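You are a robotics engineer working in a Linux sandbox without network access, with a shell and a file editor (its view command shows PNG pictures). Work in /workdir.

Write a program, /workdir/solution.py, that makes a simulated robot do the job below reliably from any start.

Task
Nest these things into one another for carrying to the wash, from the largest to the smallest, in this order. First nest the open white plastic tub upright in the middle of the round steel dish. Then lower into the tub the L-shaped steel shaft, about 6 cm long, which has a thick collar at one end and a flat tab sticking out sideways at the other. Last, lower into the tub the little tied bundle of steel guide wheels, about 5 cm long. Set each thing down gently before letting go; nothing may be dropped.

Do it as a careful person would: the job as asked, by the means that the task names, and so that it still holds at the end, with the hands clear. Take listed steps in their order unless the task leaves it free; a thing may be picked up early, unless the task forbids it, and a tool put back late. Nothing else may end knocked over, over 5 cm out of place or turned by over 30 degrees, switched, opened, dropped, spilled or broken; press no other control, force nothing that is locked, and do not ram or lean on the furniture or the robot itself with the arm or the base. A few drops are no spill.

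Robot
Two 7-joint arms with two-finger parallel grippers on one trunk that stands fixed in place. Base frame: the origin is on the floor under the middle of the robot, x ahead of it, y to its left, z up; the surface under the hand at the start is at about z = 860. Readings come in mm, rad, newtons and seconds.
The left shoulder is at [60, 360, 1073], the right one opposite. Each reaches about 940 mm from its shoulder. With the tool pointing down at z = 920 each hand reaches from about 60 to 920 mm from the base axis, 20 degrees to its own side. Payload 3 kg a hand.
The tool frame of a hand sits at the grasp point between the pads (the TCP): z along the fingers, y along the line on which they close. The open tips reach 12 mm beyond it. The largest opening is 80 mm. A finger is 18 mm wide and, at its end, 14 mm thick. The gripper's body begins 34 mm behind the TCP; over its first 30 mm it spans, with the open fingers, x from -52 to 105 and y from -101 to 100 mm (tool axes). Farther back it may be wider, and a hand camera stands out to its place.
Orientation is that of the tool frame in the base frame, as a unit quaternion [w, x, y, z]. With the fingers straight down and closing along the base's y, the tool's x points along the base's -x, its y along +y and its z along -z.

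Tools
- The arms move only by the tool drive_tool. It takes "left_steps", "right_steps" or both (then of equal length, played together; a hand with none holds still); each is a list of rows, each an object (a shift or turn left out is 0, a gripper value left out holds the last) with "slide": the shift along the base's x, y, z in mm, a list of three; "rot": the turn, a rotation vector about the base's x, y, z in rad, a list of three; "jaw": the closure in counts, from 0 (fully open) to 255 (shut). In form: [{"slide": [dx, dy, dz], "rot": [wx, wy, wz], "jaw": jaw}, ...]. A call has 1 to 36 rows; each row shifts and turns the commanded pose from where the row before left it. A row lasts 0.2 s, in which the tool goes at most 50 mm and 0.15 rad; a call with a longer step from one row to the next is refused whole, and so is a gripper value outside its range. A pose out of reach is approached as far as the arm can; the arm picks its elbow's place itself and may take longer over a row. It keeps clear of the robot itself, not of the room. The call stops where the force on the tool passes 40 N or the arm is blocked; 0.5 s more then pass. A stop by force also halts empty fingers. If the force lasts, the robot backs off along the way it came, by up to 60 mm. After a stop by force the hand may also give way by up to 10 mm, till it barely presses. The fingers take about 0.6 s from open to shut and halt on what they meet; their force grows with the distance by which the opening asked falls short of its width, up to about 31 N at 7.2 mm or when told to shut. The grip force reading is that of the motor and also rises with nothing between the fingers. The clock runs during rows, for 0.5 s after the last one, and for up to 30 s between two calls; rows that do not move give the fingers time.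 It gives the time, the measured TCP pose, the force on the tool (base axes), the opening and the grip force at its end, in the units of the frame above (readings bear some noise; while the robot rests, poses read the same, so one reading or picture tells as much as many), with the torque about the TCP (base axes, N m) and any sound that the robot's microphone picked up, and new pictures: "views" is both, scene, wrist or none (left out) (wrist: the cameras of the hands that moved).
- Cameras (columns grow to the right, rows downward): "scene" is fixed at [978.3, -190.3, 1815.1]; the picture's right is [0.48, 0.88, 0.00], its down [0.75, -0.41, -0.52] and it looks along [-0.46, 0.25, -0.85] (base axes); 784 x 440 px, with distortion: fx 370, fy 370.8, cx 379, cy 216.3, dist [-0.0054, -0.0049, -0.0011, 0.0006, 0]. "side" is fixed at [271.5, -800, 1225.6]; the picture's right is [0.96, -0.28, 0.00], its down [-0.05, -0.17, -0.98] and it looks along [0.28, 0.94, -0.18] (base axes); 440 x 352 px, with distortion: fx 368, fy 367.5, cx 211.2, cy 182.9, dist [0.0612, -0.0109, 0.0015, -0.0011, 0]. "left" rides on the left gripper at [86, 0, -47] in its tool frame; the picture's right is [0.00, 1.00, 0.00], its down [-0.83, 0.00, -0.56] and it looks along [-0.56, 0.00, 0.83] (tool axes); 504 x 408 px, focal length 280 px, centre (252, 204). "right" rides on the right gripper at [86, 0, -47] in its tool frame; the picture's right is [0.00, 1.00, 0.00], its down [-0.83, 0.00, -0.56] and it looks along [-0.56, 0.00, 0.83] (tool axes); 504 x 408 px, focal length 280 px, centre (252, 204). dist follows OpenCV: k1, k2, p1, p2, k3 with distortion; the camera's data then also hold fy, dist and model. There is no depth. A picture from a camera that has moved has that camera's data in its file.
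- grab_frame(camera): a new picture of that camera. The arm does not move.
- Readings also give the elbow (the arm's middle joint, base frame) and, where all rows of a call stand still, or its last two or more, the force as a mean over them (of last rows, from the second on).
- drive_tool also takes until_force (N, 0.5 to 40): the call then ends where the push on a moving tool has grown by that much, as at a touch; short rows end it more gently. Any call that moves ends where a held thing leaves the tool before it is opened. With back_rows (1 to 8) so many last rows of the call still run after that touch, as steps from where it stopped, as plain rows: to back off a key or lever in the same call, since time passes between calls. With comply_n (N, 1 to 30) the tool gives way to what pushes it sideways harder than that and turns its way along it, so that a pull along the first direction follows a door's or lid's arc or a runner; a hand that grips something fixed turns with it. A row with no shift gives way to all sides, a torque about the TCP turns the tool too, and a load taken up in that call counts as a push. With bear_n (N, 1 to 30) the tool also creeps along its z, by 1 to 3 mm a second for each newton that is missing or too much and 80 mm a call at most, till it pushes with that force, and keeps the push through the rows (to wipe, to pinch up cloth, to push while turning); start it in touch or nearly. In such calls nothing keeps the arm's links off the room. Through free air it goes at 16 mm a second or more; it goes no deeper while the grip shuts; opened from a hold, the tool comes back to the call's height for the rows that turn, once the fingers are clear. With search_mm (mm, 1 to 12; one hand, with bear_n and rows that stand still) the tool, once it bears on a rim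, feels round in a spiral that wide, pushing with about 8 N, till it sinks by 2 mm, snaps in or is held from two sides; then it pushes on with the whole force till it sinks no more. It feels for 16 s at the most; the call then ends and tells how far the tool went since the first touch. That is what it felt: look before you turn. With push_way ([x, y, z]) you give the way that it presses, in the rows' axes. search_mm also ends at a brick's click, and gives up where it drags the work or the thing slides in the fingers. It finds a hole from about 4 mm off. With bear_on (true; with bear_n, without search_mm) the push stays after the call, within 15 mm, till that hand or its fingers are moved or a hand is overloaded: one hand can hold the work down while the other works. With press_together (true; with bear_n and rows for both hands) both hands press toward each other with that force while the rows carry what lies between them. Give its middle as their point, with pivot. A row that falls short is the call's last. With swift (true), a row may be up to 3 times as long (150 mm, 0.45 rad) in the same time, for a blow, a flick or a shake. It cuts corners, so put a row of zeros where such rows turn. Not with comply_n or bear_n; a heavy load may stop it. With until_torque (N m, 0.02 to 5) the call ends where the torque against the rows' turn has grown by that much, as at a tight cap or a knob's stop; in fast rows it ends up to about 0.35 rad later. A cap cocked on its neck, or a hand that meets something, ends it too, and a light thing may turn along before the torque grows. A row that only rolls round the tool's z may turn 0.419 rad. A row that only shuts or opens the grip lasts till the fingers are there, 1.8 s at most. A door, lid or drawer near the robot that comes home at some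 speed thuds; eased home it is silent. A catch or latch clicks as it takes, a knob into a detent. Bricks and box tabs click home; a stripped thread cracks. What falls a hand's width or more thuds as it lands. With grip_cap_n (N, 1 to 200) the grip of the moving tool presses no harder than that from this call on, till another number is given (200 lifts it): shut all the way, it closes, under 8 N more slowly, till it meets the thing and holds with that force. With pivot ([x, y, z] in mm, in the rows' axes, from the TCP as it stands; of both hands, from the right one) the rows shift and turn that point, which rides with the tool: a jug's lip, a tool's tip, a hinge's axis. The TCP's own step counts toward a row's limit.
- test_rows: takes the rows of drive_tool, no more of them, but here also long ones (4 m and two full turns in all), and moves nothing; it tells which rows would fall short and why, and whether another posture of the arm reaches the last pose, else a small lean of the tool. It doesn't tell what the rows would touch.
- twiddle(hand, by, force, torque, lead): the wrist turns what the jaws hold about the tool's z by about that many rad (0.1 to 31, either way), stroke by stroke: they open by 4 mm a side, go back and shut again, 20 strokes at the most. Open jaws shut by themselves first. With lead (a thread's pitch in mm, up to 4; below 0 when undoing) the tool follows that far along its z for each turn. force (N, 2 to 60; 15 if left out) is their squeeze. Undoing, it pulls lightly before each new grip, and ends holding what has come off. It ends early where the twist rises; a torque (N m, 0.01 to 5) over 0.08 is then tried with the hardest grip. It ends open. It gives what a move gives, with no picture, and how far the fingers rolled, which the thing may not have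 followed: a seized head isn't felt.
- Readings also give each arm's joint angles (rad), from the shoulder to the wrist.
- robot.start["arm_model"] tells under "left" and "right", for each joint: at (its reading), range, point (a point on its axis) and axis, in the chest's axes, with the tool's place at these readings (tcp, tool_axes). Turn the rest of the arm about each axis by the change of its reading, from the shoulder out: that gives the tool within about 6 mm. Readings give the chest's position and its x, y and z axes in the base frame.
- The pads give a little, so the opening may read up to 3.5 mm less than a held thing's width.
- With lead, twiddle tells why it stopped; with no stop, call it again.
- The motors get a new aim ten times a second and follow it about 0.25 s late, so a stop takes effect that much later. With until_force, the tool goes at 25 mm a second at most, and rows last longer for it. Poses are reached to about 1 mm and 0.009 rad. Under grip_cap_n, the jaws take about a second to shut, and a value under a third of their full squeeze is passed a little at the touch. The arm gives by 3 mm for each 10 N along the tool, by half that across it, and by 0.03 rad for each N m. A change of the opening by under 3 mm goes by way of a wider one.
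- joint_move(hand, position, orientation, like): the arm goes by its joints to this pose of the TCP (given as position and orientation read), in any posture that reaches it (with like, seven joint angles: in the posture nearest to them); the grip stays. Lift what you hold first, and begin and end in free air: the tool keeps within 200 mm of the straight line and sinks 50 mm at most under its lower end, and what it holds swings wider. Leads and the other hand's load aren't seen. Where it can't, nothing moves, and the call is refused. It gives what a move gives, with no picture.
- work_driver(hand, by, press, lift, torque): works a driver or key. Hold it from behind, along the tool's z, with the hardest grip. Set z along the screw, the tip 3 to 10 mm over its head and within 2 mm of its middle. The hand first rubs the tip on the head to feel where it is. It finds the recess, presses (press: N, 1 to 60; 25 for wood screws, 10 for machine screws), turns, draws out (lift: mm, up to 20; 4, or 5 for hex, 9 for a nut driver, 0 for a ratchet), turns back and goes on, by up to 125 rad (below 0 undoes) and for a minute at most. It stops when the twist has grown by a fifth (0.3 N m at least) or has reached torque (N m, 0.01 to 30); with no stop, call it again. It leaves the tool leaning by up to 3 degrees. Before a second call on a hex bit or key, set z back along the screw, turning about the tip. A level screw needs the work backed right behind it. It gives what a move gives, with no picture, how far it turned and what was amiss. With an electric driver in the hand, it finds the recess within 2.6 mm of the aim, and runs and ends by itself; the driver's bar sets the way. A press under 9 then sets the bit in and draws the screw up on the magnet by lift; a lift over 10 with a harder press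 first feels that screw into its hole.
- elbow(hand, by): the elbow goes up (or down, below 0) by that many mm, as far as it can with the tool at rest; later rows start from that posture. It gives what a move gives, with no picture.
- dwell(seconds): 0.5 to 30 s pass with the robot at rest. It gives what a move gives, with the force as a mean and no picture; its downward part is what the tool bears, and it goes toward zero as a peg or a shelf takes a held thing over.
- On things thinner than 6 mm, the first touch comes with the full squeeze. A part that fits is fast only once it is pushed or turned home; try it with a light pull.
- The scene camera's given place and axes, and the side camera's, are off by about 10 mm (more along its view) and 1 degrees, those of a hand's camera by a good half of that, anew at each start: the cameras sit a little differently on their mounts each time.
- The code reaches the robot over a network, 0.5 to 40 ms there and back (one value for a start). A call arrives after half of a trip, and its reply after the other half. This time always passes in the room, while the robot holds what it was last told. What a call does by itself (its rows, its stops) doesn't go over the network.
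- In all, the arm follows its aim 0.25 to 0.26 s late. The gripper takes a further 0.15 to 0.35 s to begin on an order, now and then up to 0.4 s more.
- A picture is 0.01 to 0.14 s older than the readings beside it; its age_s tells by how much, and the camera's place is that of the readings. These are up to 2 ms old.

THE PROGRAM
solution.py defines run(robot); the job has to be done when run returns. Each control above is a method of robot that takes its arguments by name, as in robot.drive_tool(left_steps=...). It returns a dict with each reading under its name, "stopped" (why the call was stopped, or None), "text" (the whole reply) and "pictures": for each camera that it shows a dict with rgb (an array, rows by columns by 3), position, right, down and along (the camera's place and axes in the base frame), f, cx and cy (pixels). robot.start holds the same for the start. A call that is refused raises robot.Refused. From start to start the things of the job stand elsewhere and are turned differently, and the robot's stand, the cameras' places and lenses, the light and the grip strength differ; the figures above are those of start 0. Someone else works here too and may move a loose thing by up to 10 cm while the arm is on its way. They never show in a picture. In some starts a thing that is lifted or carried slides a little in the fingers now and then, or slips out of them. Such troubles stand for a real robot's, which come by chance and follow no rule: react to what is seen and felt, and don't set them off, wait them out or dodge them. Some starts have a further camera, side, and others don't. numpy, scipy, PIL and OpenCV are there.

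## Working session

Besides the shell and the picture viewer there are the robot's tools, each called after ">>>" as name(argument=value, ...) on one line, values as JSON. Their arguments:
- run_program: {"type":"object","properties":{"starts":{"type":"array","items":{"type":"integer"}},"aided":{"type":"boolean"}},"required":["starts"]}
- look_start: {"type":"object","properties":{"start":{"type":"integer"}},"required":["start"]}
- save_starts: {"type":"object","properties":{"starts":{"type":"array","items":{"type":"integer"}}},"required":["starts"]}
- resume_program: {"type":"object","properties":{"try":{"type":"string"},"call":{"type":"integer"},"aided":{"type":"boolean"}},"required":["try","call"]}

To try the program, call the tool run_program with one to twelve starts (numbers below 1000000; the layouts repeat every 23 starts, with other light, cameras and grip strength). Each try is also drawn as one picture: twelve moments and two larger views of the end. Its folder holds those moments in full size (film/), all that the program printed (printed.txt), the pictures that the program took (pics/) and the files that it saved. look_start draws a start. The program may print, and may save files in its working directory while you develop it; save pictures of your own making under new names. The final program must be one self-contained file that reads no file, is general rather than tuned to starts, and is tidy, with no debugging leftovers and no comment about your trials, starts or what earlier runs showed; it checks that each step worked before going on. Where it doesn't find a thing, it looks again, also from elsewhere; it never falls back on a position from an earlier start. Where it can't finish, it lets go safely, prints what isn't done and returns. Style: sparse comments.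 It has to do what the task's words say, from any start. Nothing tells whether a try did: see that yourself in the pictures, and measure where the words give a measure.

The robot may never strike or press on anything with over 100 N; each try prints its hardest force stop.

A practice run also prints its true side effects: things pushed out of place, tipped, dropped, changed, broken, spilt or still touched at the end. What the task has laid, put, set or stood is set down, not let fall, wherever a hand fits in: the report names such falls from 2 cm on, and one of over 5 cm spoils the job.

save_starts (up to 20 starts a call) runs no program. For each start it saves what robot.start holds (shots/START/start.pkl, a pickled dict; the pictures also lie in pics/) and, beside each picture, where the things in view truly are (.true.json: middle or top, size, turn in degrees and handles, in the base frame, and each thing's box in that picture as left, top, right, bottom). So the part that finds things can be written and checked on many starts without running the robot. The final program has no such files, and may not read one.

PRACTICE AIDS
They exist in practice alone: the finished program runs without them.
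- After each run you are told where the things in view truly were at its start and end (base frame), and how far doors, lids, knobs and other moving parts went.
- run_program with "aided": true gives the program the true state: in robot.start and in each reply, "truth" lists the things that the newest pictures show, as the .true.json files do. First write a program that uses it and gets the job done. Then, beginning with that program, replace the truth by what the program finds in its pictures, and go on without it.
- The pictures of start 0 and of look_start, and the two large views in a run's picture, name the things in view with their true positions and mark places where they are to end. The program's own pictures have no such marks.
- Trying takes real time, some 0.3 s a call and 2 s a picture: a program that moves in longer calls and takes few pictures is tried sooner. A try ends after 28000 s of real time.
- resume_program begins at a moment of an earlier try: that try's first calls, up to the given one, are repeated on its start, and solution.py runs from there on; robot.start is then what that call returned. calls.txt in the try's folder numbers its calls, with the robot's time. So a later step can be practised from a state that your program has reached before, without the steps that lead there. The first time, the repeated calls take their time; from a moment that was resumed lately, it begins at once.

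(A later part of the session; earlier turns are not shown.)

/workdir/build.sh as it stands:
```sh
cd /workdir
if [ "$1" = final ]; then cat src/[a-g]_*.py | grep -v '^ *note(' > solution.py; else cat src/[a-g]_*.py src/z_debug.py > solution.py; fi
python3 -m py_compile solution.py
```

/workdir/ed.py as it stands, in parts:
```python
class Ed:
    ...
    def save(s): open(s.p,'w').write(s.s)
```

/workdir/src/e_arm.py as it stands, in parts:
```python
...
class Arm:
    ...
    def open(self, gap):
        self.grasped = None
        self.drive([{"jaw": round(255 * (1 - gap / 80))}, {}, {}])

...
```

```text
truly, at the start (base frame, mm): screw tub middle [359.0, -156.0, 894.0], turned 89.0 degrees; steel parts dish middle [527.0, 252.0, 881.0], turned 110.0 degrees; flag shaft middle [904.0, -174.0, 869.0], turned -9.0 degrees; tied guide wheels middle [835.0, -170.0, 875.0], turned 97.0 degrees; lifting lever middle [629.0, 421.0, 1044.0], turned to 0.0 degrees (shut 0.0, open 30.0); bagged guide strips middle [756.0, 69.0, 864.0], turned 14.0 degrees; bagged adjusting bolt middle [723.0, 12.0, 865.0], turned -7.0 degrees; bagged pink foam middle [828.0, 153.0, 871.0], turned -92.0 degrees; bagged guide strips top middle [795.0, 81.0, 862.0], turned to 0.0 degrees (shut 0.0, open 70.0); bagged pink foam top middle [827.0, 109.0, 864.0], turned to 0.0 degrees (shut 0.0, open 70.0); socket screw middle [770.0, 31.0, 862.0], turned 157.0 degrees; bagged timing belt middle [670.0, -230.0, 865.0], turned 16.0 degrees; gauge spindle middle [639.0, 485.0, 998.0], slid to -0.0 (shut 0.0, open 30.0); bagged adjusting bolt top middle [761.0, 9.0, 863.0], turned to 0.3 degrees (shut 0.0, open 70.0); bagged timing belt middle [677.0, -359.0, 865.0], turned 6.0 degrees; socket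 screw middle [789.0, 20.0, 862.0], turned -95.0 degrees
truly, at the end (base frame, mm): screw tub middle [527.0, 250.0, 908.0], turned -161.0 degrees; steel parts dish middle [527.0, 252.0, 881.0], turned 110.0 degrees; flag shaft middle [530.0, 264.0, 885.0], turned 25.0 degrees; tied guide wheels middle [533.0, 234.0, 893.0], turned 24.0 degrees; lifting lever middle [629.0, 421.0, 1044.0], turned to 0.0 degrees (shut 0.0, open 30.0); gauge spindle middle [639.0, 485.0, 998.0], slid to -0.0 (shut 0.0, open 30.0); height gauge middle [665.0, 485.0, 967.0], turned -90.0 degrees; bagged guide strips middle [756.0, 69.0, 864.0], turned 14.0 degrees; bagged adjusting bolt middle [723.0, 12.0, 865.0], turned -7.0 degrees; bagged guide strips top middle [795.0, 81.0, 862.0], turned to 0.0 degrees (shut 0.0, open 70.0); socket screw middle [770.0, 31.0, 862.0], turned 157.0 degrees; bagged adjusting bolt top middle [761.0, 9.0, 863.0], turned to 0.3 degrees (shut 0.0, open 70.0); bagged pink foam middle [828.0, 153.0, 871.0], turned -92.0 degrees; long adjusting screw middle [708.0, -56.0, 866.0], turned -33.0 degrees; round spring post middle [728.0, -34.0, 862.0], turned -174.0 degrees; round spring post middle [742.0, -21.0, 862.0], turned 171.0 degrees
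truly, parts that move: lifting lever turns from 0 (shut) to 30 (open) degrees: 0 at the start, 0 to 0 on the way, 0 at the end; bagged guide strips top turns from 0 (shut) to 70 (open) degrees: 0 at the start, 0 to 0 on the way, 0 at the end; bagged pink foam top turns from 0 (shut) to 70 (open) degrees: 0 at the start, 0 to 0 on the way, 0 at the end; gauge spindle slides from 0 (shut) to 30 (open) mm: -0 at the start, -0 to -0 on the way, -0 at the end; bagged adjusting bolt top turns from 0 (shut) to 70 (open) degrees: 0.3 at the start, 0.3 to 0.3 on the way, 0.3 at the end; bagged timing belt top turns from 0 (shut) to 70 (open) degrees: 0 at the start, 0 to 0 on the way, 0 at the end; bagged timing belt top turns from 0 (shut) to 70 (open) degrees: 0 at the start, 0 to 0 on the way, 0 at the end; bagged timing belt top turns from 0 (shut) to 70 (open) degrees: 0 at the start, 0 to 0 on the way, 0 at the end

start 308: the program ran to its end; ended at 124 s after 79 calls; force stops 0; side effects: none; picture: runs/016_start308/film.png
truly, at the start (base frame, mm): screw tub middle [465.0, -112.0, 894.0], turned -22.0 degrees; steel parts dish middle [359.0, 114.0, 881.0], turned -111.0 degrees; flag shaft middle [854.0, -124.0, 869.0], turned -9.0 degrees; tied guide wheels middle [785.0, -120.0, 875.0], turned 97.0 degrees; lifting lever middle [579.0, 471.0, 1044.0], turned to 0.0 degrees (shut 0.0, open 30.0); bagged guide strips middle [706.0, 119.0, 864.0], turned 14.0 degrees; bagged adjusting bolt middle [673.0, 62.0, 865.0], turned -7.0 degrees; bagged guide strips top middle [745.0, 131.0, 862.0], turned to 0.0 degrees (shut 0.0, open 70.0); socket screw middle [720.0, 81.0, 862.0], turned 157.0 degrees; bagged adjusting bolt top middle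 [711.0, 59.0, 863.0], turned to 0.3 degrees (shut 0.0, open 70.0); bagged timing belt middle [627.0, -309.0, 865.0], turned 6.0 degrees; bagged pink foam middle [778.0, 203.0, 871.0], turned -92.0 degrees; round spring post middle [692.0, 29.0, 862.0], turned 171.0 degrees; bagged pink foam top middle [777.0, 159.0, 864.0], turned to 0.0 degrees (shut 0.0, open 70.0); bagged timing belt middle [620.0, -180.0, 865.0], turned 16.0 degrees; socket screw middle [734.0, 59.0, 864.0], turned -16.0 degrees
truly, at the end (base frame, mm): screw tub middle [362.0, 111.0, 908.0], turned 2.0 degrees; steel parts dish middle [359.0, 114.0, 881.0], turned -111.0 degrees; flag shaft middle [366.0, 125.0, 885.0], turned 31.0 degrees; tied guide wheels middle [359.0, 137.0, 895.0], turned 13.0 degrees; lifting lever middle [579.0, 471.0, 1044.0], turned to 0.0 degrees (shut 0.0, open 30.0); gauge spindle middle [589.0, 535.0, 998.0], slid to -0.0 (shut 0.0, open 30.0); bagged adjusting bolt middle [673.0, 62.0, 865.0], turned -7.0 degrees; long adjusting screw middle [658.0, -6.0, 866.0], turned -33.0 degrees; short adjusting bolt middle [658.0, -14.0, 864.0], turned -25.0 degrees; short adjusting bolt middle [640.0, -40.0, 863.0], turned -112.0 degrees; hex spring post middle [646.0, -47.0, 863.0], turned -109.0 degrees; socket screw middle [655.0, -28.0, 862.0], turned 113.0 degrees; socket screw middle [652.0, -41.0, 865.0], turned 71.0 degrees; round spring post middle [678.0, 16.0, 862.0], turned -174.0 degrees; long adjusting screw middle [678.0, 10.0, 863.0], turned -173.0 degrees; bagged guide strips middle [706.0, 119.0, 864.0], turned 14.0 degrees
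truly, parts that move: lifting lever turns from 0 (shut) to 30 (open) degrees: 0 at the start, 0 to 0 on the way, 0 at the end; bagged guide strips top turns from 0 (shut) to 70 (open) degrees: 0 at the start, 0 to 0 on the way, 0 at the end; bagged adjusting bolt top turns from 0 (shut) to 70 (open) degrees: 0.3 at the start, 0.3 to 0.3 on the way, 0.3 at the end; bagged pink foam top turns from 0 (shut) to 70 (open) degrees: 0 at the start, 0 to 0 on the way, 0 at the end; bagged timing belt top turns from 0 (shut) to 70 (open) degrees: 0 at the start, 0 to 0 on the way, 0 at the end; bagged timing belt top turns from 0 (shut) to 70 (open) degrees: 0 at the start, 0 to 0 on the way, 0 at the end; bagged timing belt top turns from 0 (shut) to 70 (open) degrees: 0 at the start, 0 to 0 on the way, 0 at the end; bagged timing belt top turns from 0 (shut) to 70 (open) degrees: 0 at the start, 0 to 0 on the way, 0 at the end

start 309: the program ran to its end; ended at 128 s after 80 calls; force stops 0; side effects: none; picture: runs/016_start309/film.png
truly, at the start (base frame, mm): screw tub middle [511.0, -64.0, 894.0], turned -68.0 degrees; steel parts dish middle [428.0, 220.0, 881.0], turned -71.0 degrees; flag shaft middle [954.0, -174.0, 869.0], turned -9.0 degrees; tied guide wheels middle [885.0, -170.0, 875.0], turned 97.0 degrees; lifting lever middle [679.0, 421.0, 1044.0], turned to 0.0 degrees (shut 0.0, open 30.0); gauge spindle middle [689.0, 485.0, 998.0], slid to -0.0 (shut 0.0, open 30.0); gauge zero key middle [680.0, 485.0, 985.0], slid to -0.0 (shut 0.0, open 2.0); bagged timing belt middle [720.0, -230.0, 865.0], turned 16.0 degrees; bagged timing belt middle [716.0, -158.0, 867.0], turned -11.0 degrees; bagged timing belt middle [727.0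, -359.0, 865.0], turned 6.0 degrees; bagged timing belt middle [759.0, -277.0, 863.0], turned -22.0 degrees; bagged timing belt top middle [767.0, -216.0, 863.0], turned to 0.0 degrees (shut 0.0, open 70.0); height gauge middle [715.0, 485.0, 967.0], turned -90.0 degrees; bagged timing belt top middle [768.0, -165.0, 866.0], turned to 0.0 degrees (shut 0.0, open 70.0); hex spring post middle [746.0, -97.0, 863.0], turned -109.0 degrees; short adjusting bolt middle [740.0, -90.0, 863.0], turned -112.0 degrees
truly, at the end (base frame, mm): screw tub middle [430.0, 219.0, 908.0], turned -45.0 degrees; steel parts dish middle [428.0, 220.0, 881.0], turned -71.0 degrees; flag shaft middle [432.0, 231.0, 885.0], turned 29.0 degrees; tied guide wheels middle [427.0, 247.0, 895.0], turned 13.0 degrees; lifting lever middle [679.0, 421.0, 1044.0], turned to 0.0 degrees (shut 0.0, open 30.0); gauge zero key middle [680.0, 485.0, 985.0], slid to -0.0 (shut 0.0, open 2.0); gauge spindle middle [689.0, 485.0, 998.0], slid to -0.0 (shut 0.0, open 30.0)
truly, parts that move: lifting lever turns from 0 (shut) to 30 (open) degrees: 0 at the start, 0 to 0 on the way, 0 at the end; gauge spindle slides from 0 (shut) to 30 (open) mm: -0 at the start, -0 to -0 on the way, -0 at the end; gauge zero key slides from 0 (shut) to 2 (open) mm: -0 at the start, -0 to -0 on the way, -0 at the end; bagged timing belt top turns from 0 (shut) to 70 (open) degrees: 0 at the start, 0 to 0 on the way, 0 at the end; bagged timing belt top turns from 0 (shut) to 70 (open) degrees: 0 at the start, 0 to 0 on the way, 0 at the end; bagged timing belt top turns from 0 (shut) to 70 (open) degrees: 0 at the start, 0 to 0 on the way, 0 at the end; stop unit plunger slides from 0 (shut) to 5 (open) mm: -0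 at the start, -0 to -0 on the way, -0 at the end; bagged timing belt top turns from 0 (shut) to 70 (open) degrees: 0 at the start, 0 to 0 on the way, 0 at the end

start 310: the program ran to its end; ended at 139 s after 85 calls; force stops 0; side effects: none; picture: runs/016_start310/film.png
truly, at the start (base frame, mm): screw tub middle [333.0, -66.0, 894.0], turned -152.0 degrees; steel parts dish middle [438.0, 234.0, 881.0], turned -58.0 degrees; flag shaft middle [854.0, -174.0, 869.0], turned -9.0 degrees; tied guide wheels middle [785.0, -170.0, 875.0], turned 97.0 degrees; bagged timing belt middle [627.0, -359.0, 865.0], turned 6.0 degrees; bagged timing belt middle [659.0, -277.0, 863.0], turned -22.0 degrees; bagged timing belt top middle [681.0, -360.0, 863.0], turned to 0.0 degrees (shut 0.0, open 70.0); lifting lever middle [579.0, 421.0, 1044.0], turned to 0.0 degrees (shut 0.0, open 30.0); bagged timing belt middle [620.0, -230.0, 865.0], turned 16.0 degrees; bagged timing belt top middle [703.0, -299.0, 862.0], turned to 0.0 degrees (shut 0.0, open 70.0); bagged timing belt top middle [736.0, -349.0, 862.0], turned to -0.0 degrees (shut 0.0, open 70.0); bagged timing belt top middle [667.0, -216.0, 863.0], turned to 0.0 degrees (shut 0.0, open 70.0); bagged timing belt top middle [751.0, -311.0, 861.0], turned to -0.0 degrees (shut 0.0, open 70.0); bagged timing belt top middle [713.0, -204.0, 861.0], turned to -0.0 degrees (shut 0.0, open 70.0); bagged timing belt middle [616.0, -158.0, 867.0], turned -11.0 degrees; bagged timing belt top middle [668.0, -165.0, 866.0], turned to 0.0 degrees (shut 0.0, open 70.0)
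truly, at the end (base frame, mm): screw tub middle [439.0, 230.0, 908.0], turned -109.0 degrees; steel parts dish middle [438.0, 234.0, 881.0], turned -58.0 degrees; flag shaft middle [444.0, 241.0, 885.0], turned 29.0 degrees; tied guide wheels middle [438.0, 255.0, 895.0], turned 12.0 degrees; lifting lever middle [579.0, 421.0, 1044.0], turned to 0.0 degrees (shut 0.0, open 30.0); gauge spindle middle [589.0, 485.0, 998.0], slid to -0.0 (shut 0.0, open 30.0); height gauge middle [615.0, 485.0, 967.0], turned -90.0 degrees; bagged adjusting bolt middle [673.0, 12.0, 865.0], turned -7.0 degrees; bagged guide strips middle [706.0, 69.0, 864.0], turned 14.0 degrees; long adjusting screw middle [658.0, -56.0, 866.0], turned -33.0 degrees; short adjusting bolt middle [658.0, -64.0, 864.0], turned -25.0 degrees; round spring post middle [678.0, -34.0, 862.0], turned -174.0 degrees; socket screw middle [720.0, 31.0, 862.0], turned 157.0 degrees; bagged adjusting bolt top middle [711.0, 9.0, 863.0], turned to 0.3 degrees (shut 0.0, open 70.0); bagged guide strips top middle [745.0, 81.0, 862.0], turned to 0.0 degrees (shut 0.0, open 70.0); round spring post middle [692.0, -21.0, 862.0], turned 171.0 degrees
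truly, parts that move: bagged timing belt top turns from 0 (shut) to 70 (open) degrees: 0 at the start, 0 to 0 on the way, 0 at the end; lifting lever turns from 0 (shut) to 30 (open) degrees: 0 at the start, 0 to 0 on the way, 0 at the end; bagged timing belt top turns from 0 (shut) to 70 (open) degrees: 0 at the start, 0 to 0 on the way, 0 at the end; bagged timing belt top turns from 0 (shut) to 70 (open) degrees: -0 at the start, -0 to -0 on the way, -0 at the end; bagged timing belt top turns from 0 (shut) to 70 (open) degrees: 0 at the start, 0 to 0 on the way, 0 at the end; bagged timing belt top turns from 0 (shut) to 70 (open) degrees: -0 at the start, -0 to -0 on the way, -0 at the end; bagged timing belt top turns from 0 (shut) to 70 (open) degrees: -0 at the start, -0 to -0 on the way, -0 at the end; bagged timing belt top turns from 0 (shut) to 70 (open) degrees: 0 at the start, 0 to 0 on the way, 0 at the end

start 311: the program ran to its end; ended at 124 s after 81 calls; force stops 0; side effects: none; picture: runs/016_start311/film.png
truly, at the start (base frame, mm): screw tub middle [357.0, -67.0, 894.0], turned -90.0 degrees; steel parts dish middle [437.0, 89.0, 881.0], turned -78.0 degrees; flag shaft middle [904.0, -124.0, 869.0], turned -9.0 degrees; tied guide wheels middle [835.0, -120.0, 875.0], turned 97.0 degrees; bagged adjusting bolt middle [723.0, 62.0, 865.0], turned -7.0 degrees; lifting lever middle [629.0, 471.0, 1044.0], turned to 0.0 degrees (shut 0.0, open 30.0); bagged guide strips middle [756.0, 119.0, 864.0], turned 14.0 degrees; long adjusting screw middle [708.0, -6.0, 866.0], turned -33.0 degrees; round spring post middle [728.0, 16.0, 862.0], turned -174.0 degrees; bagged adjusting bolt top middle [761.0, 59.0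, 863.0], turned to 0.3 degrees (shut 0.0, open 70.0); round spring post middle [742.0, 29.0, 862.0], turned 171.0 degrees; socket screw middle [770.0, 82.0, 862.0], turned 157.0 degrees; short adjusting bolt middle [708.0, -14.0, 864.0], turned -25.0 degrees; long adjusting screw middle [728.0, 10.0, 863.0], turned -173.0 degrees; hex spring post middle [750.0, 22.0, 863.0], turned -9.0 degrees; short adjusting bolt middle [690.0, -40.0, 863.0], turned -112.0 degrees
truly, at the end (base frame, mm): screw tub middle [437.0, 86.0, 908.0], turned -44.0 degrees; steel parts dish middle [437.0, 89.0, 881.0], turned -78.0 degrees; flag shaft middle [442.0, 97.0, 885.0], turned 25.0 degrees; tied guide wheels middle [437.0, 112.0, 895.0], turned 7.0 degrees; lifting lever middle [629.0, 471.0, 1044.0], turned to 0.0 degrees (shut 0.0, open 30.0); bagged adjusting bolt middle [723.0, 62.0, 865.0], turned -7.0 degrees; long adjusting screw middle [708.0, -6.0, 866.0], turned -33.0 degrees; short adjusting bolt middle [690.0, -40.0, 863.0], turned -112.0 degrees; short adjusting bolt middle [708.0, -14.0, 864.0], turned -25.0 degrees; hex spring post middle [696.0, -46.0, 863.0], turned -109.0 degrees; socket screw middle [702.0, -40.0, 865.0], turned 71.0 degrees; gauge spindle middle [639.0, 535.0, 998.0], slid to -0.0 (shut 0.0, open 30.0); round spring post middle [728.0, 16.0, 862.0], turned -174.0 degrees; bagged timing belt middle [666.0, -108.0, 867.0], turned -11.0 degrees; long adjusting screw middle [728.0, 10.0, 863.0], turned -173.0 degrees; socket screw middle [707.0, -52.0, 862.0], turned 83.0 degrees
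truly, parts that move: lifting lever turns from 0 (shut) to 30 (open) degrees: 0 at the start, 0 to 0 on the way, 0 at the end; bagged adjusting bolt top turns from 0 (shut) to 70 (open) degrees: 0.3 at the start, 0.3 to 0.3 on the way, 0.3 at the end; bagged timing belt top turns from 0 (shut) to 70 (open) degrees: 0 at the start, 0 to 0 on the way, 0 at the end; bagged timing belt top turns from 0 (shut) to 70 (open) degrees: 0 at the start, 0 to 0 on the way, 0 at the end; bagged timing belt top turns from 0 (shut) to 70 (open) degrees: -0 at the start, -0 to -0 on the way, -0 at the end; gauge spindle slides from 0 (shut) to 30 (open) mm: -0 at the start, -0 to -0 on the way, -0 at the end; gauge zero key slides from 0 (shut) to 2 (open) mm: -0 at the start, -0 to -0 on the way, -0 at the end; bagged timing belt top turns from 0 (shut) to 70 (open) degrees: 0 at the start, 0 to 0 on the way, 0 at the end
```

```bash
cd /workdir && cp solution.py solution_v1_final.py && for d in runs/016_start3*; do echo "== $d"; cat $d/printed.txt; done; ls runs/016_start306 runs/016_start306/pics; cut -c1-260 runs/016_start306/calls.txt | sed -n 10,50p
```

```text
== runs/016_start300
== runs/016_start301
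== runs/016_start302
== runs/016_start303
== runs/016_start304
== runs/016_start305
== runs/016_start306
== runs/016_start307
== runs/016_start308
== runs/016_start309
== runs/016_start310
== runs/016_start311
runs/016_start306:
calls.txt
film
film.png
pics
printed.txt
solution.py

runs/016_start306/pics:
000_left.json
000_left.png
000_right.json
000_right.png
000_scene.json
000_scene.png
000_side.json
000_side.png
005_right.json
005_right.png
007_right.json
007_right.png
010_right.json
010_right.png
012_right.json
012_right.png
015_right.json
015_right.png
018_right.json
018_right.png
020_right.json
020_right.png
022_right.json
022_right.png
032_right.json
032_right.png
041_right.json
041_right.png
043_right.json
043_right.png
046_right.json
046_right.png
058_right.json
058_right.png
073_right.json
073_right.png
075_right.json
075_right.png
089_right.json
089_right.png
102_right.json
102_right.png
10 16.0 s grab_frame
11 17.6 s drive_tool
12 17.6 s grab_frame
13 24.8 s drive_tool
14 24.8 s grab_frame
15 28.1 s drive_tool
16 28.1 s grab_frame
17 29.5 s drive_tool
18 29.5 s grab_frame
19 31.2 s drive_tool
20 31.9 s drive_tool
21 33.9 s drive_tool
22 35.0 s drive_tool
23 35.7 s drive_tool
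24 37.0 s drive_tool
25 39.7 s drive_tool
26 39.7 s grab_frame
27 41.4 s drive_tool
28 42.7 s drive_tool
29 44.6 s drive_tool
30 46.1 s drive_tool
31 47.6 s drive_tool
32 49.9 s drive_tool
33 49.9 s grab_frame
34 54.3 s drive_tool
35 54.3 s grab_frame
36 59.1 s drive_tool
37 59.1 s grab_frame
38 61.6 s drive_tool
39 62.3 s drive_tool
40 65.1 s drive_tool
41 65.8 s drive_tool
42 67.0 s drive_tool
43 67.7 s drive_tool
44 69.0 s drive_tool
45 73.8 s drive_tool
46 75.5 s drive_tool
47 75.5 s grab_frame
48 77.0 s drive_tool
49 77.7 s drive_tool
50 80.8 s drive_tool
```

View /workdir/runs/016_start306/film.png

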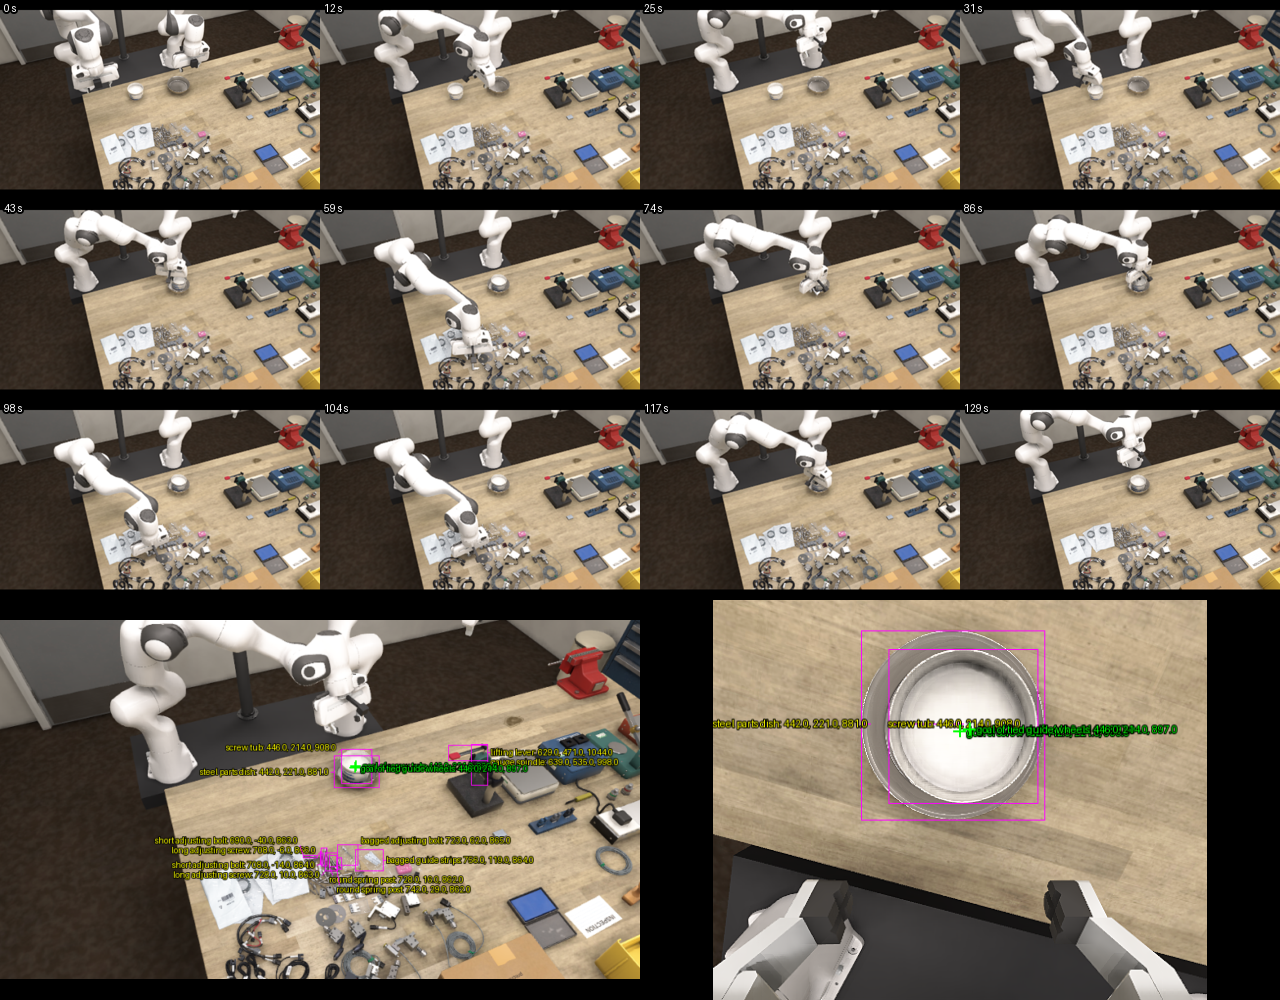

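```bash
cd /workdir && cut -c1-260 runs/016_start306/calls.txt | sed -n 50,90p; python3 - <<'E'
from PIL import Image
ims=[Image.open(f'runs/016_start306/pics/{n}_right.png').convert('RGB') for n in ('032','041','058','073','089','102')]
W,H=ims[0].size
out=Image.new('RGB',(W*3,H*2))
for i,im in enumerate(ims): out.paste(im,((i%3)*W,(i//3)*H))
out.save('v/a.png')
E
cat src/z_debug.py; grep -n "note(" src/*.py; cat sm.py
```

```text
50 80.8 s drive_tool
51 83.2 s drive_tool
52 84.7 s drive_tool
53 85.8 s drive_tool
54 86.9 s drive_tool
55 87.6 s drive_tool
56 89.0 s drive_tool
57 89.7 s drive_tool
58 93.0 s drive_tool
59 93.0 s grab_frame
60 95.9 s drive_tool
61 96.0 s grab_frame
62 97.8 s drive_tool
63 98.5 s drive_tool
64 101.2 s drive_tool
65 101.9 s drive_tool
66 102.6 s drive_tool
67 103.7 s drive_tool
68 104.5 s drive_tool
69 105.8 s drive_tool
70 110.3 s drive_tool
71 112.0 s drive_tool
72 112.1 s grab_frame
73 113.6 s drive_tool
74 114.3 s drive_tool
75 117.2 s drive_tool
76 119.7 s drive_tool
77 121.4 s drive_tool
78 122.5 s drive_tool
79 123.6 s drive_tool
80 124.3 s drive_tool
81 125.7 s drive_tool
82 128.8 s drive_tool
83 128.8 s grab_frame

import pickle, traceback, sys
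LOG=[]; NOTES=open('notes.txt','w')
np.set_printoptions(suppress=True,linewidth=200,precision=2,legacy='1.25')
def note(*a): print('#',*a,file=NOTES,flush=True)
KEEP={'screw tub':'tub','steel parts dish':'dish','flag shaft':'shaft','tied guide wheels':'wheels'}
DROPS={}
#DROPS
class Spy:
    def __init__(s,robot): s.r=robot; s.start=robot.start; s.Refused=robot.Refused; s.n=0; s.last={}; s.seen={}; s.drop=None; s.key=None
    def test_drop(s,k,where):
        if s.drop is None and 'tub' in s.seen:
            t=s.seen['tub']; s.key=int(t[0][0])*1000+int(t[0][1]); s.drop=DROPS.get(s.key,())
        if not s.drop or 'right_steps' not in k: return None
        name,tag,share=s.drop; gap=s.last['right']['right_opening']
        lo,hi={'tub':(1,5.5),'shaft':(17,24),'wheels':(6,9)}[name]
        if not(lo<gap<hi and where.startswith(tag[0])): return None
        if tag[1]: s.drop=(name,(tag[0],tag[1]-1),share); return None
        s.drop=(); rows=k['right_steps']; n=int(round(share*len(rows)))
        if n: s.r.drive_tool(right_steps=rows[:n])
        s.r.drive_tool(right_steps=[{'jaw':round(255*(1-(gap+5)/80))},{},{},{}])
        r=dict(s.r.drive_tool(right_steps=[{'jaw':255},{}])); r['stopped']='TESTDROP'; note('TESTDROP',name,r['right_position'])
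        return r
    def __getattr__(s,name):
        f=getattr(s.r,name)
        def call(**k):
            s.n+=1
            fr=sys._getframe(1); names=[]
            while fr and fr.f_code.co_name!='run': names.append(fr.f_code.co_name); fr=fr.f_back
            where='<'.join(n for n in names if n not in('drive','glide','work'))
            r=s.test_drop(k,where) or f(**k)
            if name=='grab_frame':
                T={KEEP[t['name']]:t for t in r.get('truth',[]) if t['name'] in KEEP}
                c=k['camera']
                LOG.append(dict(tag=where,n=s.n,pic=r['pictures'][c],cam=c,truth=T,r=s.last.get(c)))
                ch=[]
                for n,t in T.items():
                    v=(t['centre'],t['yaw'],t['tilt'])
                    if s.seen.get(n)!=v: ch.append((n,*v)); s.seen[n]=v
                print(s.n,'PIC',len(LOG)-1,where,ch,file=NOTES,flush=True)
            else:
                h='left' if 'left_steps' in k or k.get('hand')=='left' else 'right'
                if h+'_position' in r:
                    s.last[h]={a:b for a,b in r.items() if a not in('pictures','text','truth')}
                    extra=[l for l in r['text'].split('\n') if 'sound' in l or 'heard' in l or 'short' in l]
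                    print(s.n,h[0],where,r['time_s'],r[h+'_position'],r[h+'_opening'],r[h+'_force'],np.round(r[h+'_joint angles'],1),(r['stopped'] or '').replace('stopped in row','STOP').replace('(right hand): ','').replace('the force on the tool changed by as much as was asked; the commanded pose now','touch#').split('#')[0][:200],extra or '',file=NOTES,flush=True)
            return r
        return call
_grip_for=Job.grip_for; REFUSE={}; FORCE={}
#FORCE
def grip_for(self,part,view,direct):
    c=_grip_for(self,part,view,direct); key=self.arm.robot.key
    if direct and part.name=='shaft' and REFUSE.get(key,0)>0: REFUSE[key]-=1; c=None
    note('choice',part.name,c); return c
Job.grip_for=grip_for
_off=Job.off_centre
def off_centre(self):
    d=_off(self); key=self.arm.robot.key
    if FORCE.get(key) and len(self.done) in FORCE[key]: FORCE[key].remove(len(self.done)); d=12
    return d
Job.off_centre=off_centre
_run=run
def run(robot):
    try: _run(Spy(robot))
    except Exception: print(traceback.format_exc()[-700:])
    pickle.dump(LOG,open('log.pkl','wb'))
src/g_job.py:25:        note("rim", name, [(f.centre.round(1), round(f.score, 2)) for f in fits[:1]])
src/g_job.py:83:        note("closed", arm.gap, arm.pos - pos)
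src/g_job.py:121:        note("tub down", touched, arm.pos - floor, arm.look() and "")
src/g_job.py:160:        note("see", name, [(f.pose.round(2), round(f.score, 2)) for f in fits[:1]], [round(f.score, 2) for f in fits if apart(f.pose, fits[0].pose) > 15][:1])
src/g_job.py:206:        note("pick", name, choice.style, True, arm.pos - pos, arm.look() and "")
src/g_job.py:213:        note("closed", arm.gap, arm.pos - pos, arm.look() and "")
src/g_job.py:219:        note("lifted", arm.look() and "")
src/g_job.py:281:            note("lower", held.name, plan.bottom @ turn(UP * plan.facing), plan.facing, plan.lean, plan.merit, touched, arm.pos - tub - plan.bottom, arm.pos - at(tub + plan.bottom, tub[2] - 34), arm.look() and "")
src/g_job.py:296:            note("opened", arm.look() and "")
src/g_job.py:365:                note("TROUBLE", trouble, self.arm.look() and "")
src/g_job.py:381:        note("end")
src/z_debug.py:5:def note(*a): print('#',*a,file=NOTES,flush=True)
src/z_debug.py:22:        r=dict(s.r.drive_tool(right_steps=[{'jaw':255},{}])); r['stopped']='TESTDROP'; note('TESTDROP',name,r['right_position'])
src/z_debug.py:54:    note('choice',part.name,c); return c
import sys,re,glob,ast,numpy as np
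for d in sorted(sum([glob.glob(f'runs/{a}*') for a in sys.argv[1:]],[])):
    L=open(d+'/notes.txt').read().split('\n'); out=[]; st={}; j=[];t=0;hand=None
    for l in L:
        m=re.match(r'\d+ PIC (\d+) (\S+) (\[.*\])',l)
        if m:
            for n,c,yaw,tilt in ast.literal_eval(m[3]):
                c=np.array(c)
                if n in st and c[2]<912 and st[n][2]<912 and np.hypot(*(c-st[n])[:2])>9: out.append(f'MOVED:{n}{(c-st[n]).astype(int).tolist()}@{m[1]}')
                elif n in st and n!='tub' and 'lower' in m[2] and st[n][2]<935 and st[n][2]-c[2]>3: out.append(f'fall{n[0]}{int(st[n][2]-c[2])}')
                st[n]=c
        elif re.match(r'\d+ r ',l):
            t=l.split()[3]; q=re.findall(r'\[([-\d. ]+)\]',l)
            if q: j.append([float(x) for x in q[0].split()])
            if 'unwind' in l: out.append('unw')
            s=re.search(r'STOP \d+ (?!touch)(.*)',l)
            if s: out.append('STOP:'+s[1][:60])
            if 'out of reach' in l: out.append('REACH@'+l.split()[0])
            if 'heard' in l or 'sound' in l: out.append('SOUND@'+l.split()[0])
        elif l.startswith('# choice'):
            s=re.search(r'style=\((.*?)\)',l); out.append(l.split()[2][0]+':'+(s[1].replace(' ','') if s else 'None'))
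        elif l.startswith('# pick') or l.startswith('# tub down'):
            out.append(('z' if 'True' in l else 'NOTOUCH')+'%+.0f'%float(re.findall(r'\[(.*?)\]',l)[-1].split()[-1]))
        elif l.startswith('# closed'): out.append('g'+l.split()[2])
        elif l.startswith('# lower'):
            a=re.findall(r'\[(.*?)\]',l); out.append(('L' if 'True' in l else 'LNOTOUCH')+'%+.0f/%+.0f'%(float(a[-2].split()[-1]),float(a[-1].split()[-1])))
        elif l.startswith('# TROUBLE') and (not out or l[10:].strip() not in out[-1]): out.append('!!'+l[10:].strip())
    j=np.array(j); e=lambda n:(st[n]-st['tub'])[:2].astype(int).tolist()+[int(st[n][2])] if n in st else None
    print(d[5:].replace('_start','/'),t,' '.join(out),'| off',round(np.hypot(*(st['tub']-st['dish'])[:2])) if 'tub' in st else '',str([e('shaft'),e('wheels')]).replace(' ','') if 'tub' in st else '','j1',j[:,0].min(),'j3',j[:,2].max(),'j7',j[:,6].min())
```

View /workdir/v/a.png

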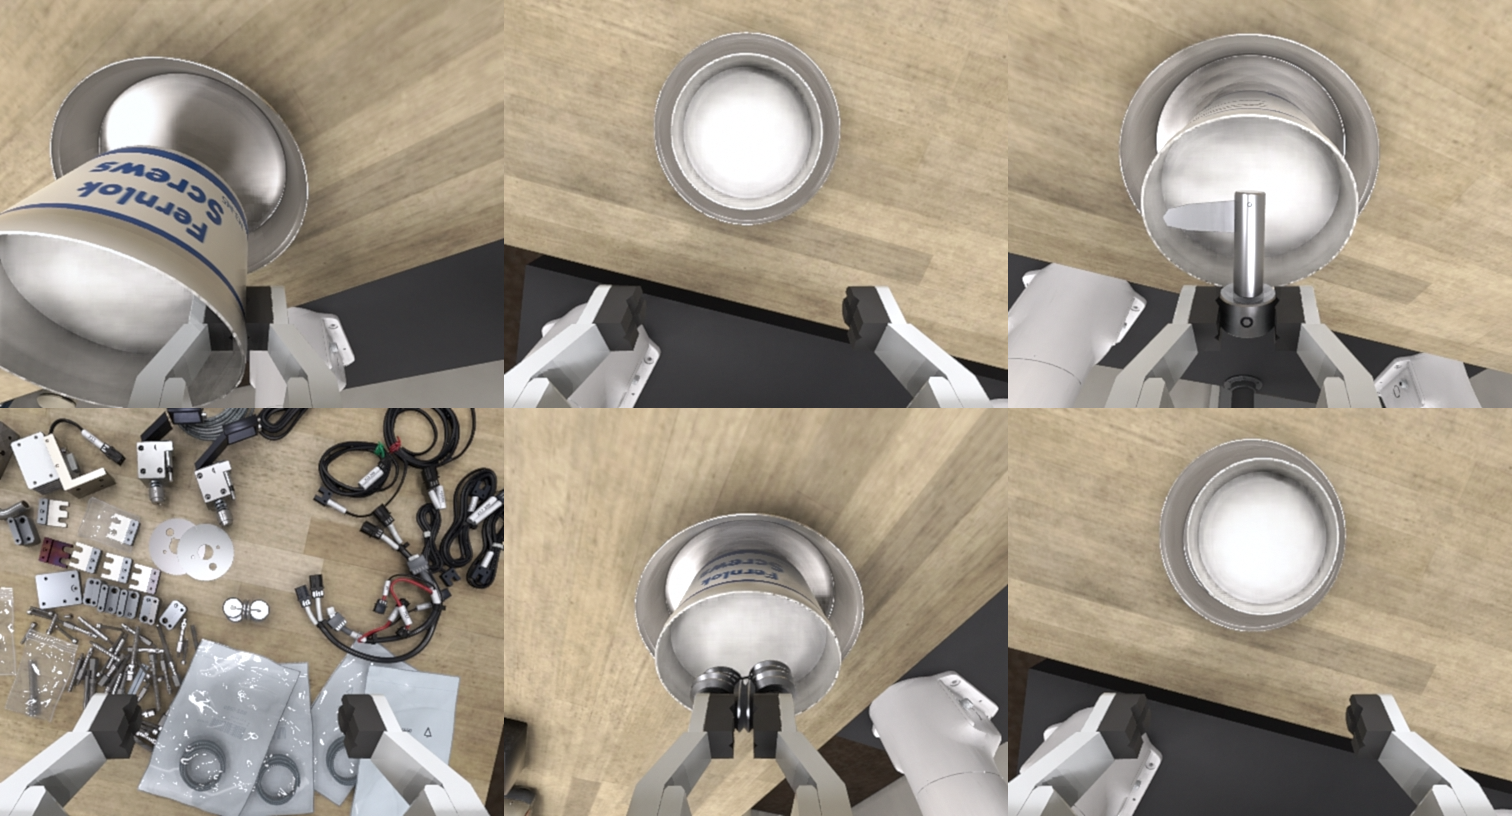

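```bash
cd /workdir && sh build.sh && grep -n "DROPS\b\|FORCE\b" solution.py | head; cat nt.sh ev.sh
```

```text
1099:DROPS={}
1100:#DROPS
1105:            t=s.seen['tub']; s.key=int(t[0][0])*1000+int(t[0][1]); s.drop=DROPS.get(s.key,())
1141:_grip_for=Job.grip_for; REFUSE={}; FORCE={}
1142:#FORCE
1151:    if FORCE.get(key) and len(self.done) in FORCE[key]: FORCE[key].remove(len(self.done)); d=12
# usage: sh nt.sh RUN [from] [to]
sed -n "${2:-13},${3:-400}p" runs/$1/notes.txt | sed 's/<nest_part//; s/<nest_tub//; s/<<lambda>//; s/<travel//; s/<shift//; s/\.0\b//g; s/, /,/g;s/  */ /g' | cut -c1-${4:-210}
# only notes, truth changes and odd stops
for r in "$@"; do echo "== $r"; grep -E "^#|\('|STOP [0-9]+ [^t]|STOP [0-9]+ th|reach|heard|sound|joint_move|unwind" runs/$r/notes.txt | grep -vE "^# (lifted|opened|after)" | sed 's/<nest_part//; s/<nest_tub//; s/<<lambda>//; s/<travel//; s/<shift//; s/look<//; s/\.0\b//g; s/, /,/g;s/  */ /g; s/array//g; s/namespace//' | cut -c1-230; done
```

>>> run_program(starts=[306,303,310], aided=true)

```text
start 306: the program ran to its end; ended at 125 s after 90 calls; force stops 0; side effects: none; picture: runs/017_start306/film.png
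truly, at the start (base frame, mm): screw tub middle [401.0, -64.0, 894.0], turned 18.0 degrees; steel parts dish middle [442.0, 221.0, 881.0], turned -15.0 degrees; flag shaft middle [904.0, -124.0, 869.0], turned -9.0 degrees; tied guide wheels middle [835.0, -120.0, 875.0], turned 97.0 degrees; lifting lever middle [629.0, 471.0, 1044.0], turned to 0.0 degrees (shut 0.0, open 30.0); bagged adjusting bolt middle [723.0, 62.0, 865.0], turned -7.0 degrees; bagged guide strips middle [756.0, 119.0, 864.0], turned 14.0 degrees; bagged timing belt middle [677.0, -309.0, 865.0], turned 6.0 degrees; bagged timing belt middle [709.0, -227.0, 863.0], turned -22.0 degrees; gauge spindle middle [639.0, 535.0, 998.0], slid to -0.0 (shut 0.0, open 30.0); socket screw middle [770.0, 81.0, 862.0], turned 157.0 degrees; bagged timing belt middle [670.0, -180.0, 865.0], turned 16.0 degrees; bagged guide strips top middle [795.0, 131.0, 862.0], turned to 0.0 degrees (shut 0.0, open 70.0); bagged adjusting bolt top middle [761.0, 59.0, 863.0], turned to 0.3 degrees (shut 0.0, open 70.0); bagged timing belt top middle [731.0, -310.0, 863.0], turned to 0.0 degrees (shut 0.0, open 70.0); long adjusting screw middle [708.0, -6.0, 866.0], turned -33.0 degrees
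truly, at the end (base frame, mm): screw tub middle [445.0, 223.0, 908.0], turned 32.0 degrees; steel parts dish middle [442.0, 221.0, 881.0], turned -15.0 degrees; flag shaft middle [447.0, 235.0, 885.0], turned 26.0 degrees; tied guide wheels middle [441.0, 252.0, 895.0], turned 12.0 degrees; lifting lever middle [629.0, 471.0, 1044.0], turned to 0.0 degrees (shut 0.0, open 30.0); gauge spindle middle [639.0, 535.0, 998.0], slid to -0.0 (shut 0.0, open 30.0); bagged adjusting bolt middle [723.0, 62.0, 865.0], turned -7.0 degrees; long adjusting screw middle [708.0, -6.0, 866.0], turned -33.0 degrees; bagged guide strips middle [756.0, 119.0, 864.0], turned 14.0 degrees; short adjusting bolt middle [708.0, -14.0, 864.0], turned -25.0 degrees; short adjusting bolt middle [690.0, -40.0, 863.0], turned -112.0 degrees; round spring post middle [728.0, 16.0, 862.0], turned -174.0 degrees; round spring post middle [742.0, 29.0, 862.0], turned 171.0 degrees; long adjusting screw middle [728.0, 10.0, 863.0], turned -173.0 degrees; hex spring post middle [696.0, -47.0, 863.0], turned -109.0 degrees; socket screw middle [702.0, -41.0, 865.0], turned 71.0 degrees
truly, parts that move: lifting lever turns from 0 (shut) to 30 (open) degrees: 0 at the start, 0 to 0 on the way, 0 at the end; gauge spindle slides from 0 (shut) to 30 (open) mm: -0 at the start, -0 to -0 on the way, -0 at the end; bagged guide strips top turns from 0 (shut) to 70 (open) degrees: 0 at the start, 0 to 0 on the way, 0 at the end; bagged adjusting bolt top turns from 0 (shut) to 70 (open) degrees: 0.3 at the start, 0.3 to 0.3 on the way, 0.3 at the end; bagged timing belt top turns from 0 (shut) to 70 (open) degrees: 0 at the start, 0 to 0 on the way, 0 at the end; bagged timing belt top turns from 0 (shut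) to 70 (open) degrees: 0 at the start, 0 to 0 on the way, 0 at the end; bagged timing belt top turns from 0 (shut) to 70 (open) degrees: 0 at the start, 0 to 0 on the way, 0 at the end; bagged timing belt top turns from 0 (shut) to 70 (open) degrees: 0 at the start, 0 to 0 on the way, 0 at the end

start 303: the program ran to its end; ended at 129 s after 93 calls; force stops 0; side effects: none; picture: runs/017_start303/film.png
truly, at the start (base frame, mm): screw tub middle [357.0, -113.0, 894.0], turned 112.0 degrees; steel parts dish middle [399.0, 113.0, 881.0], turned 169.0 degrees; flag shaft middle [854.0, -124.0, 869.0], turned -9.0 degrees; tied guide wheels middle [785.0, -120.0, 875.0], turned 97.0 degrees; bagged timing belt middle [627.0, -308.0, 865.0], turned 6.0 degrees; bagged timing belt top middle [681.0, -310.0, 863.0], turned to 0.0 degrees (shut 0.0, open 70.0); lifting lever middle [579.0, 471.0, 1044.0], turned to 0.0 degrees (shut 0.0, open 30.0); bagged timing belt middle [659.0, -227.0, 863.0], turned -22.0 degrees; bagged timing belt top middle [736.0, -299.0, 862.0], turned to -0.0 degrees (shut 0.0, open 70.0); bagged timing belt top middle [703.0, -249.0, 862.0], turned to 0.0 degrees (shut 0.0, open 70.0); bagged timing belt middle [620.0, -180.0, 865.0], turned 16.0 degrees; bagged timing belt top middle [752.0, -261.0, 861.0], turned to -0.0 degrees (shut 0.0, open 70.0); bagged timing belt top middle [667.0, -166.0, 863.0], turned to 0.0 degrees (shut 0.0, open 70.0); small harness plug middle [806.0, -269.0, 870.0], turned -170.0 degrees; braided harness middle [799.0, -277.0, 866.0]; red harness wire middle [790.0, -244.0, 866.0]
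truly, at the end (base frame, mm): screw tub middle [399.0, 113.0, 908.0], turned -164.0 degrees; steel parts dish middle [399.0, 113.0, 881.0], turned 169.0 degrees; flag shaft middle [404.0, 126.0, 885.0], turned 27.0 degrees; tied guide wheels middle [397.0, 141.0, 895.0], turned 10.0 degrees; lifting lever middle [579.0, 471.0, 1044.0], turned to 0.0 degrees (shut 0.0, open 30.0); gauge spindle middle [589.0, 535.0, 998.0], slid to -0.0 (shut 0.0, open 30.0); bagged adjusting bolt middle [673.0, 62.0, 865.0], turned -7.0 degrees; long adjusting screw middle [658.0, -6.0, 866.0], turned -33.0 degrees; short adjusting bolt middle [658.0, -14.0, 864.0], turned -25.0 degrees; short adjusting bolt middle [640.0, -40.0, 863.0], turned -112.0 degrees; hex spring post middle [646.0, -46.0, 863.0], turned -109.0 degrees; round spring post middle [678.0, 16.0, 862.0], turned -174.0 degrees; socket screw middle [652.0, -40.0, 865.0], turned 71.0 degrees; long adjusting screw middle [678.0, 10.0, 863.0], turned -173.0 degrees; bagged guide strips middle [706.0, 119.0, 864.0], turned 14.0 degrees; round spring post middle [692.0, 29.0, 862.0], turned 171.0 degrees
truly, parts that move: bagged timing belt top turns from 0 (shut) to 70 (open) degrees: 0 at the start, 0 to 0 on the way, 0 at the end; lifting lever turns from 0 (shut) to 30 (open) degrees: 0 at the start, 0 to 0 on the way, 0 at the end; bagged timing belt top turns from 0 (shut) to 70 (open) degrees: -0 at the start, -0 to -0 on the way, -0 at the end; bagged timing belt top turns from 0 (shut) to 70 (open) degrees: 0 at the start, 0 to 0 on the way, 0 at the end; bagged timing belt top turns from 0 (shut) to 70 (open) degrees: -0 at the start, -0 to -0 on the way, -0 at the end; bagged timing belt top turns from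 0 (shut) to 70 (open) degrees: 0 at the start, 0 to 0 on the way, 0 at the end; gauge spindle slides from 0 (shut) to 30 (open) mm: -0 at the start, -0 to -0 on the way, -0 at the end; bagged timing belt top turns from 0 (shut) to 70 (open) degrees: 0 at the start, 0 to 0 on the way, 0 at the end

start 310: the program ran to its end; ended at 131 s after 91 calls; force stops 0; side effects: none; picture: runs/017_start310/film.png
truly, at the start (base frame, mm): screw tub middle [333.0, -66.0, 894.0], turned -152.0 degrees; steel parts dish middle [438.0, 234.0, 881.0], turned -58.0 degrees; flag shaft middle [854.0, -174.0, 869.0], turned -9.0 degrees; tied guide wheels middle [785.0, -170.0, 875.0], turned 97.0 degrees; bagged timing belt middle [627.0, -359.0, 865.0], turned 6.0 degrees; bagged timing belt middle [659.0, -277.0, 863.0], turned -22.0 degrees; bagged timing belt top middle [681.0, -360.0, 863.0], turned to 0.0 degrees (shut 0.0, open 70.0); lifting lever middle [579.0, 421.0, 1044.0], turned to 0.0 degrees (shut 0.0, open 30.0); bagged timing belt middle [620.0, -230.0, 865.0], turned 16.0 degrees; bagged timing belt top middle [703.0, -299.0, 862.0], turned to 0.0 degrees (shut 0.0, open 70.0); bagged timing belt top middle [736.0, -349.0, 862.0], turned to -0.0 degrees (shut 0.0, open 70.0); bagged timing belt top middle [667.0, -216.0, 863.0], turned to 0.0 degrees (shut 0.0, open 70.0); bagged timing belt top middle [751.0, -311.0, 861.0], turned to -0.0 degrees (shut 0.0, open 70.0); bagged timing belt top middle [713.0, -204.0, 861.0], turned to -0.0 degrees (shut 0.0, open 70.0); bagged timing belt middle [616.0, -158.0, 867.0], turned -11.0 degrees; bagged timing belt top middle [668.0, -165.0, 866.0], turned to 0.0 degrees (shut 0.0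, open 70.0)
truly, at the end (base frame, mm): screw tub middle [439.0, 231.0, 908.0], turned -84.0 degrees; steel parts dish middle [438.0, 234.0, 881.0], turned -58.0 degrees; flag shaft middle [449.0, 242.0, 885.0], turned 31.0 degrees; tied guide wheels middle [434.0, 251.0, 893.0], turned 15.0 degrees; lifting lever middle [579.0, 421.0, 1044.0], turned to 0.0 degrees (shut 0.0, open 30.0); gauge spindle middle [589.0, 485.0, 998.0], slid to -0.0 (shut 0.0, open 30.0); height gauge middle [615.0, 485.0, 967.0], turned -90.0 degrees; bagged adjusting bolt middle [673.0, 12.0, 865.0], turned -7.0 degrees; bagged guide strips middle [706.0, 69.0, 864.0], turned 14.0 degrees; long adjusting screw middle [658.0, -56.0, 866.0], turned -33.0 degrees; short adjusting bolt middle [658.0, -64.0, 864.0], turned -25.0 degrees; round spring post middle [678.0, -34.0, 862.0], turned -174.0 degrees; socket screw middle [720.0, 31.0, 862.0], turned 157.0 degrees; bagged adjusting bolt top middle [711.0, 9.0, 863.0], turned to 0.3 degrees (shut 0.0, open 70.0); bagged guide strips top middle [745.0, 81.0, 862.0], turned to 0.0 degrees (shut 0.0, open 70.0); round spring post middle [692.0, -21.0, 862.0], turned 171.0 degrees
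truly, parts that move: bagged timing belt top turns from 0 (shut) to 70 (open) degrees: 0 at the start, 0 to 0 on the way, 0 at the end; lifting lever turns from 0 (shut) to 30 (open) degrees: 0 at the start, 0 to 0 on the way, 0 at the end; bagged timing belt top turns from 0 (shut) to 70 (open) degrees: 0 at the start, 0 to 0 on the way, 0 at the end; bagged timing belt top turns from 0 (shut) to 70 (open) degrees: -0 at the start, -0 to -0 on the way, -0 at the end; bagged timing belt top turns from 0 (shut) to 70 (open) degrees: 0 at the start, 0 to 0 on the way, 0 at the end; bagged timing belt top turns from 0 (shut) to 70 (open) degrees: -0 at the start, -0 to -0 on the way, -0 at the end; bagged timing belt top turns from 0 (shut) to 70 (open) degrees: -0 at the start, -0 to -0 on the way, -0 at the end; bagged timing belt top turns from 0 (shut) to 70 (open) degrees: 0 at the start, 0 to 0 on the way, 0 at the end
```

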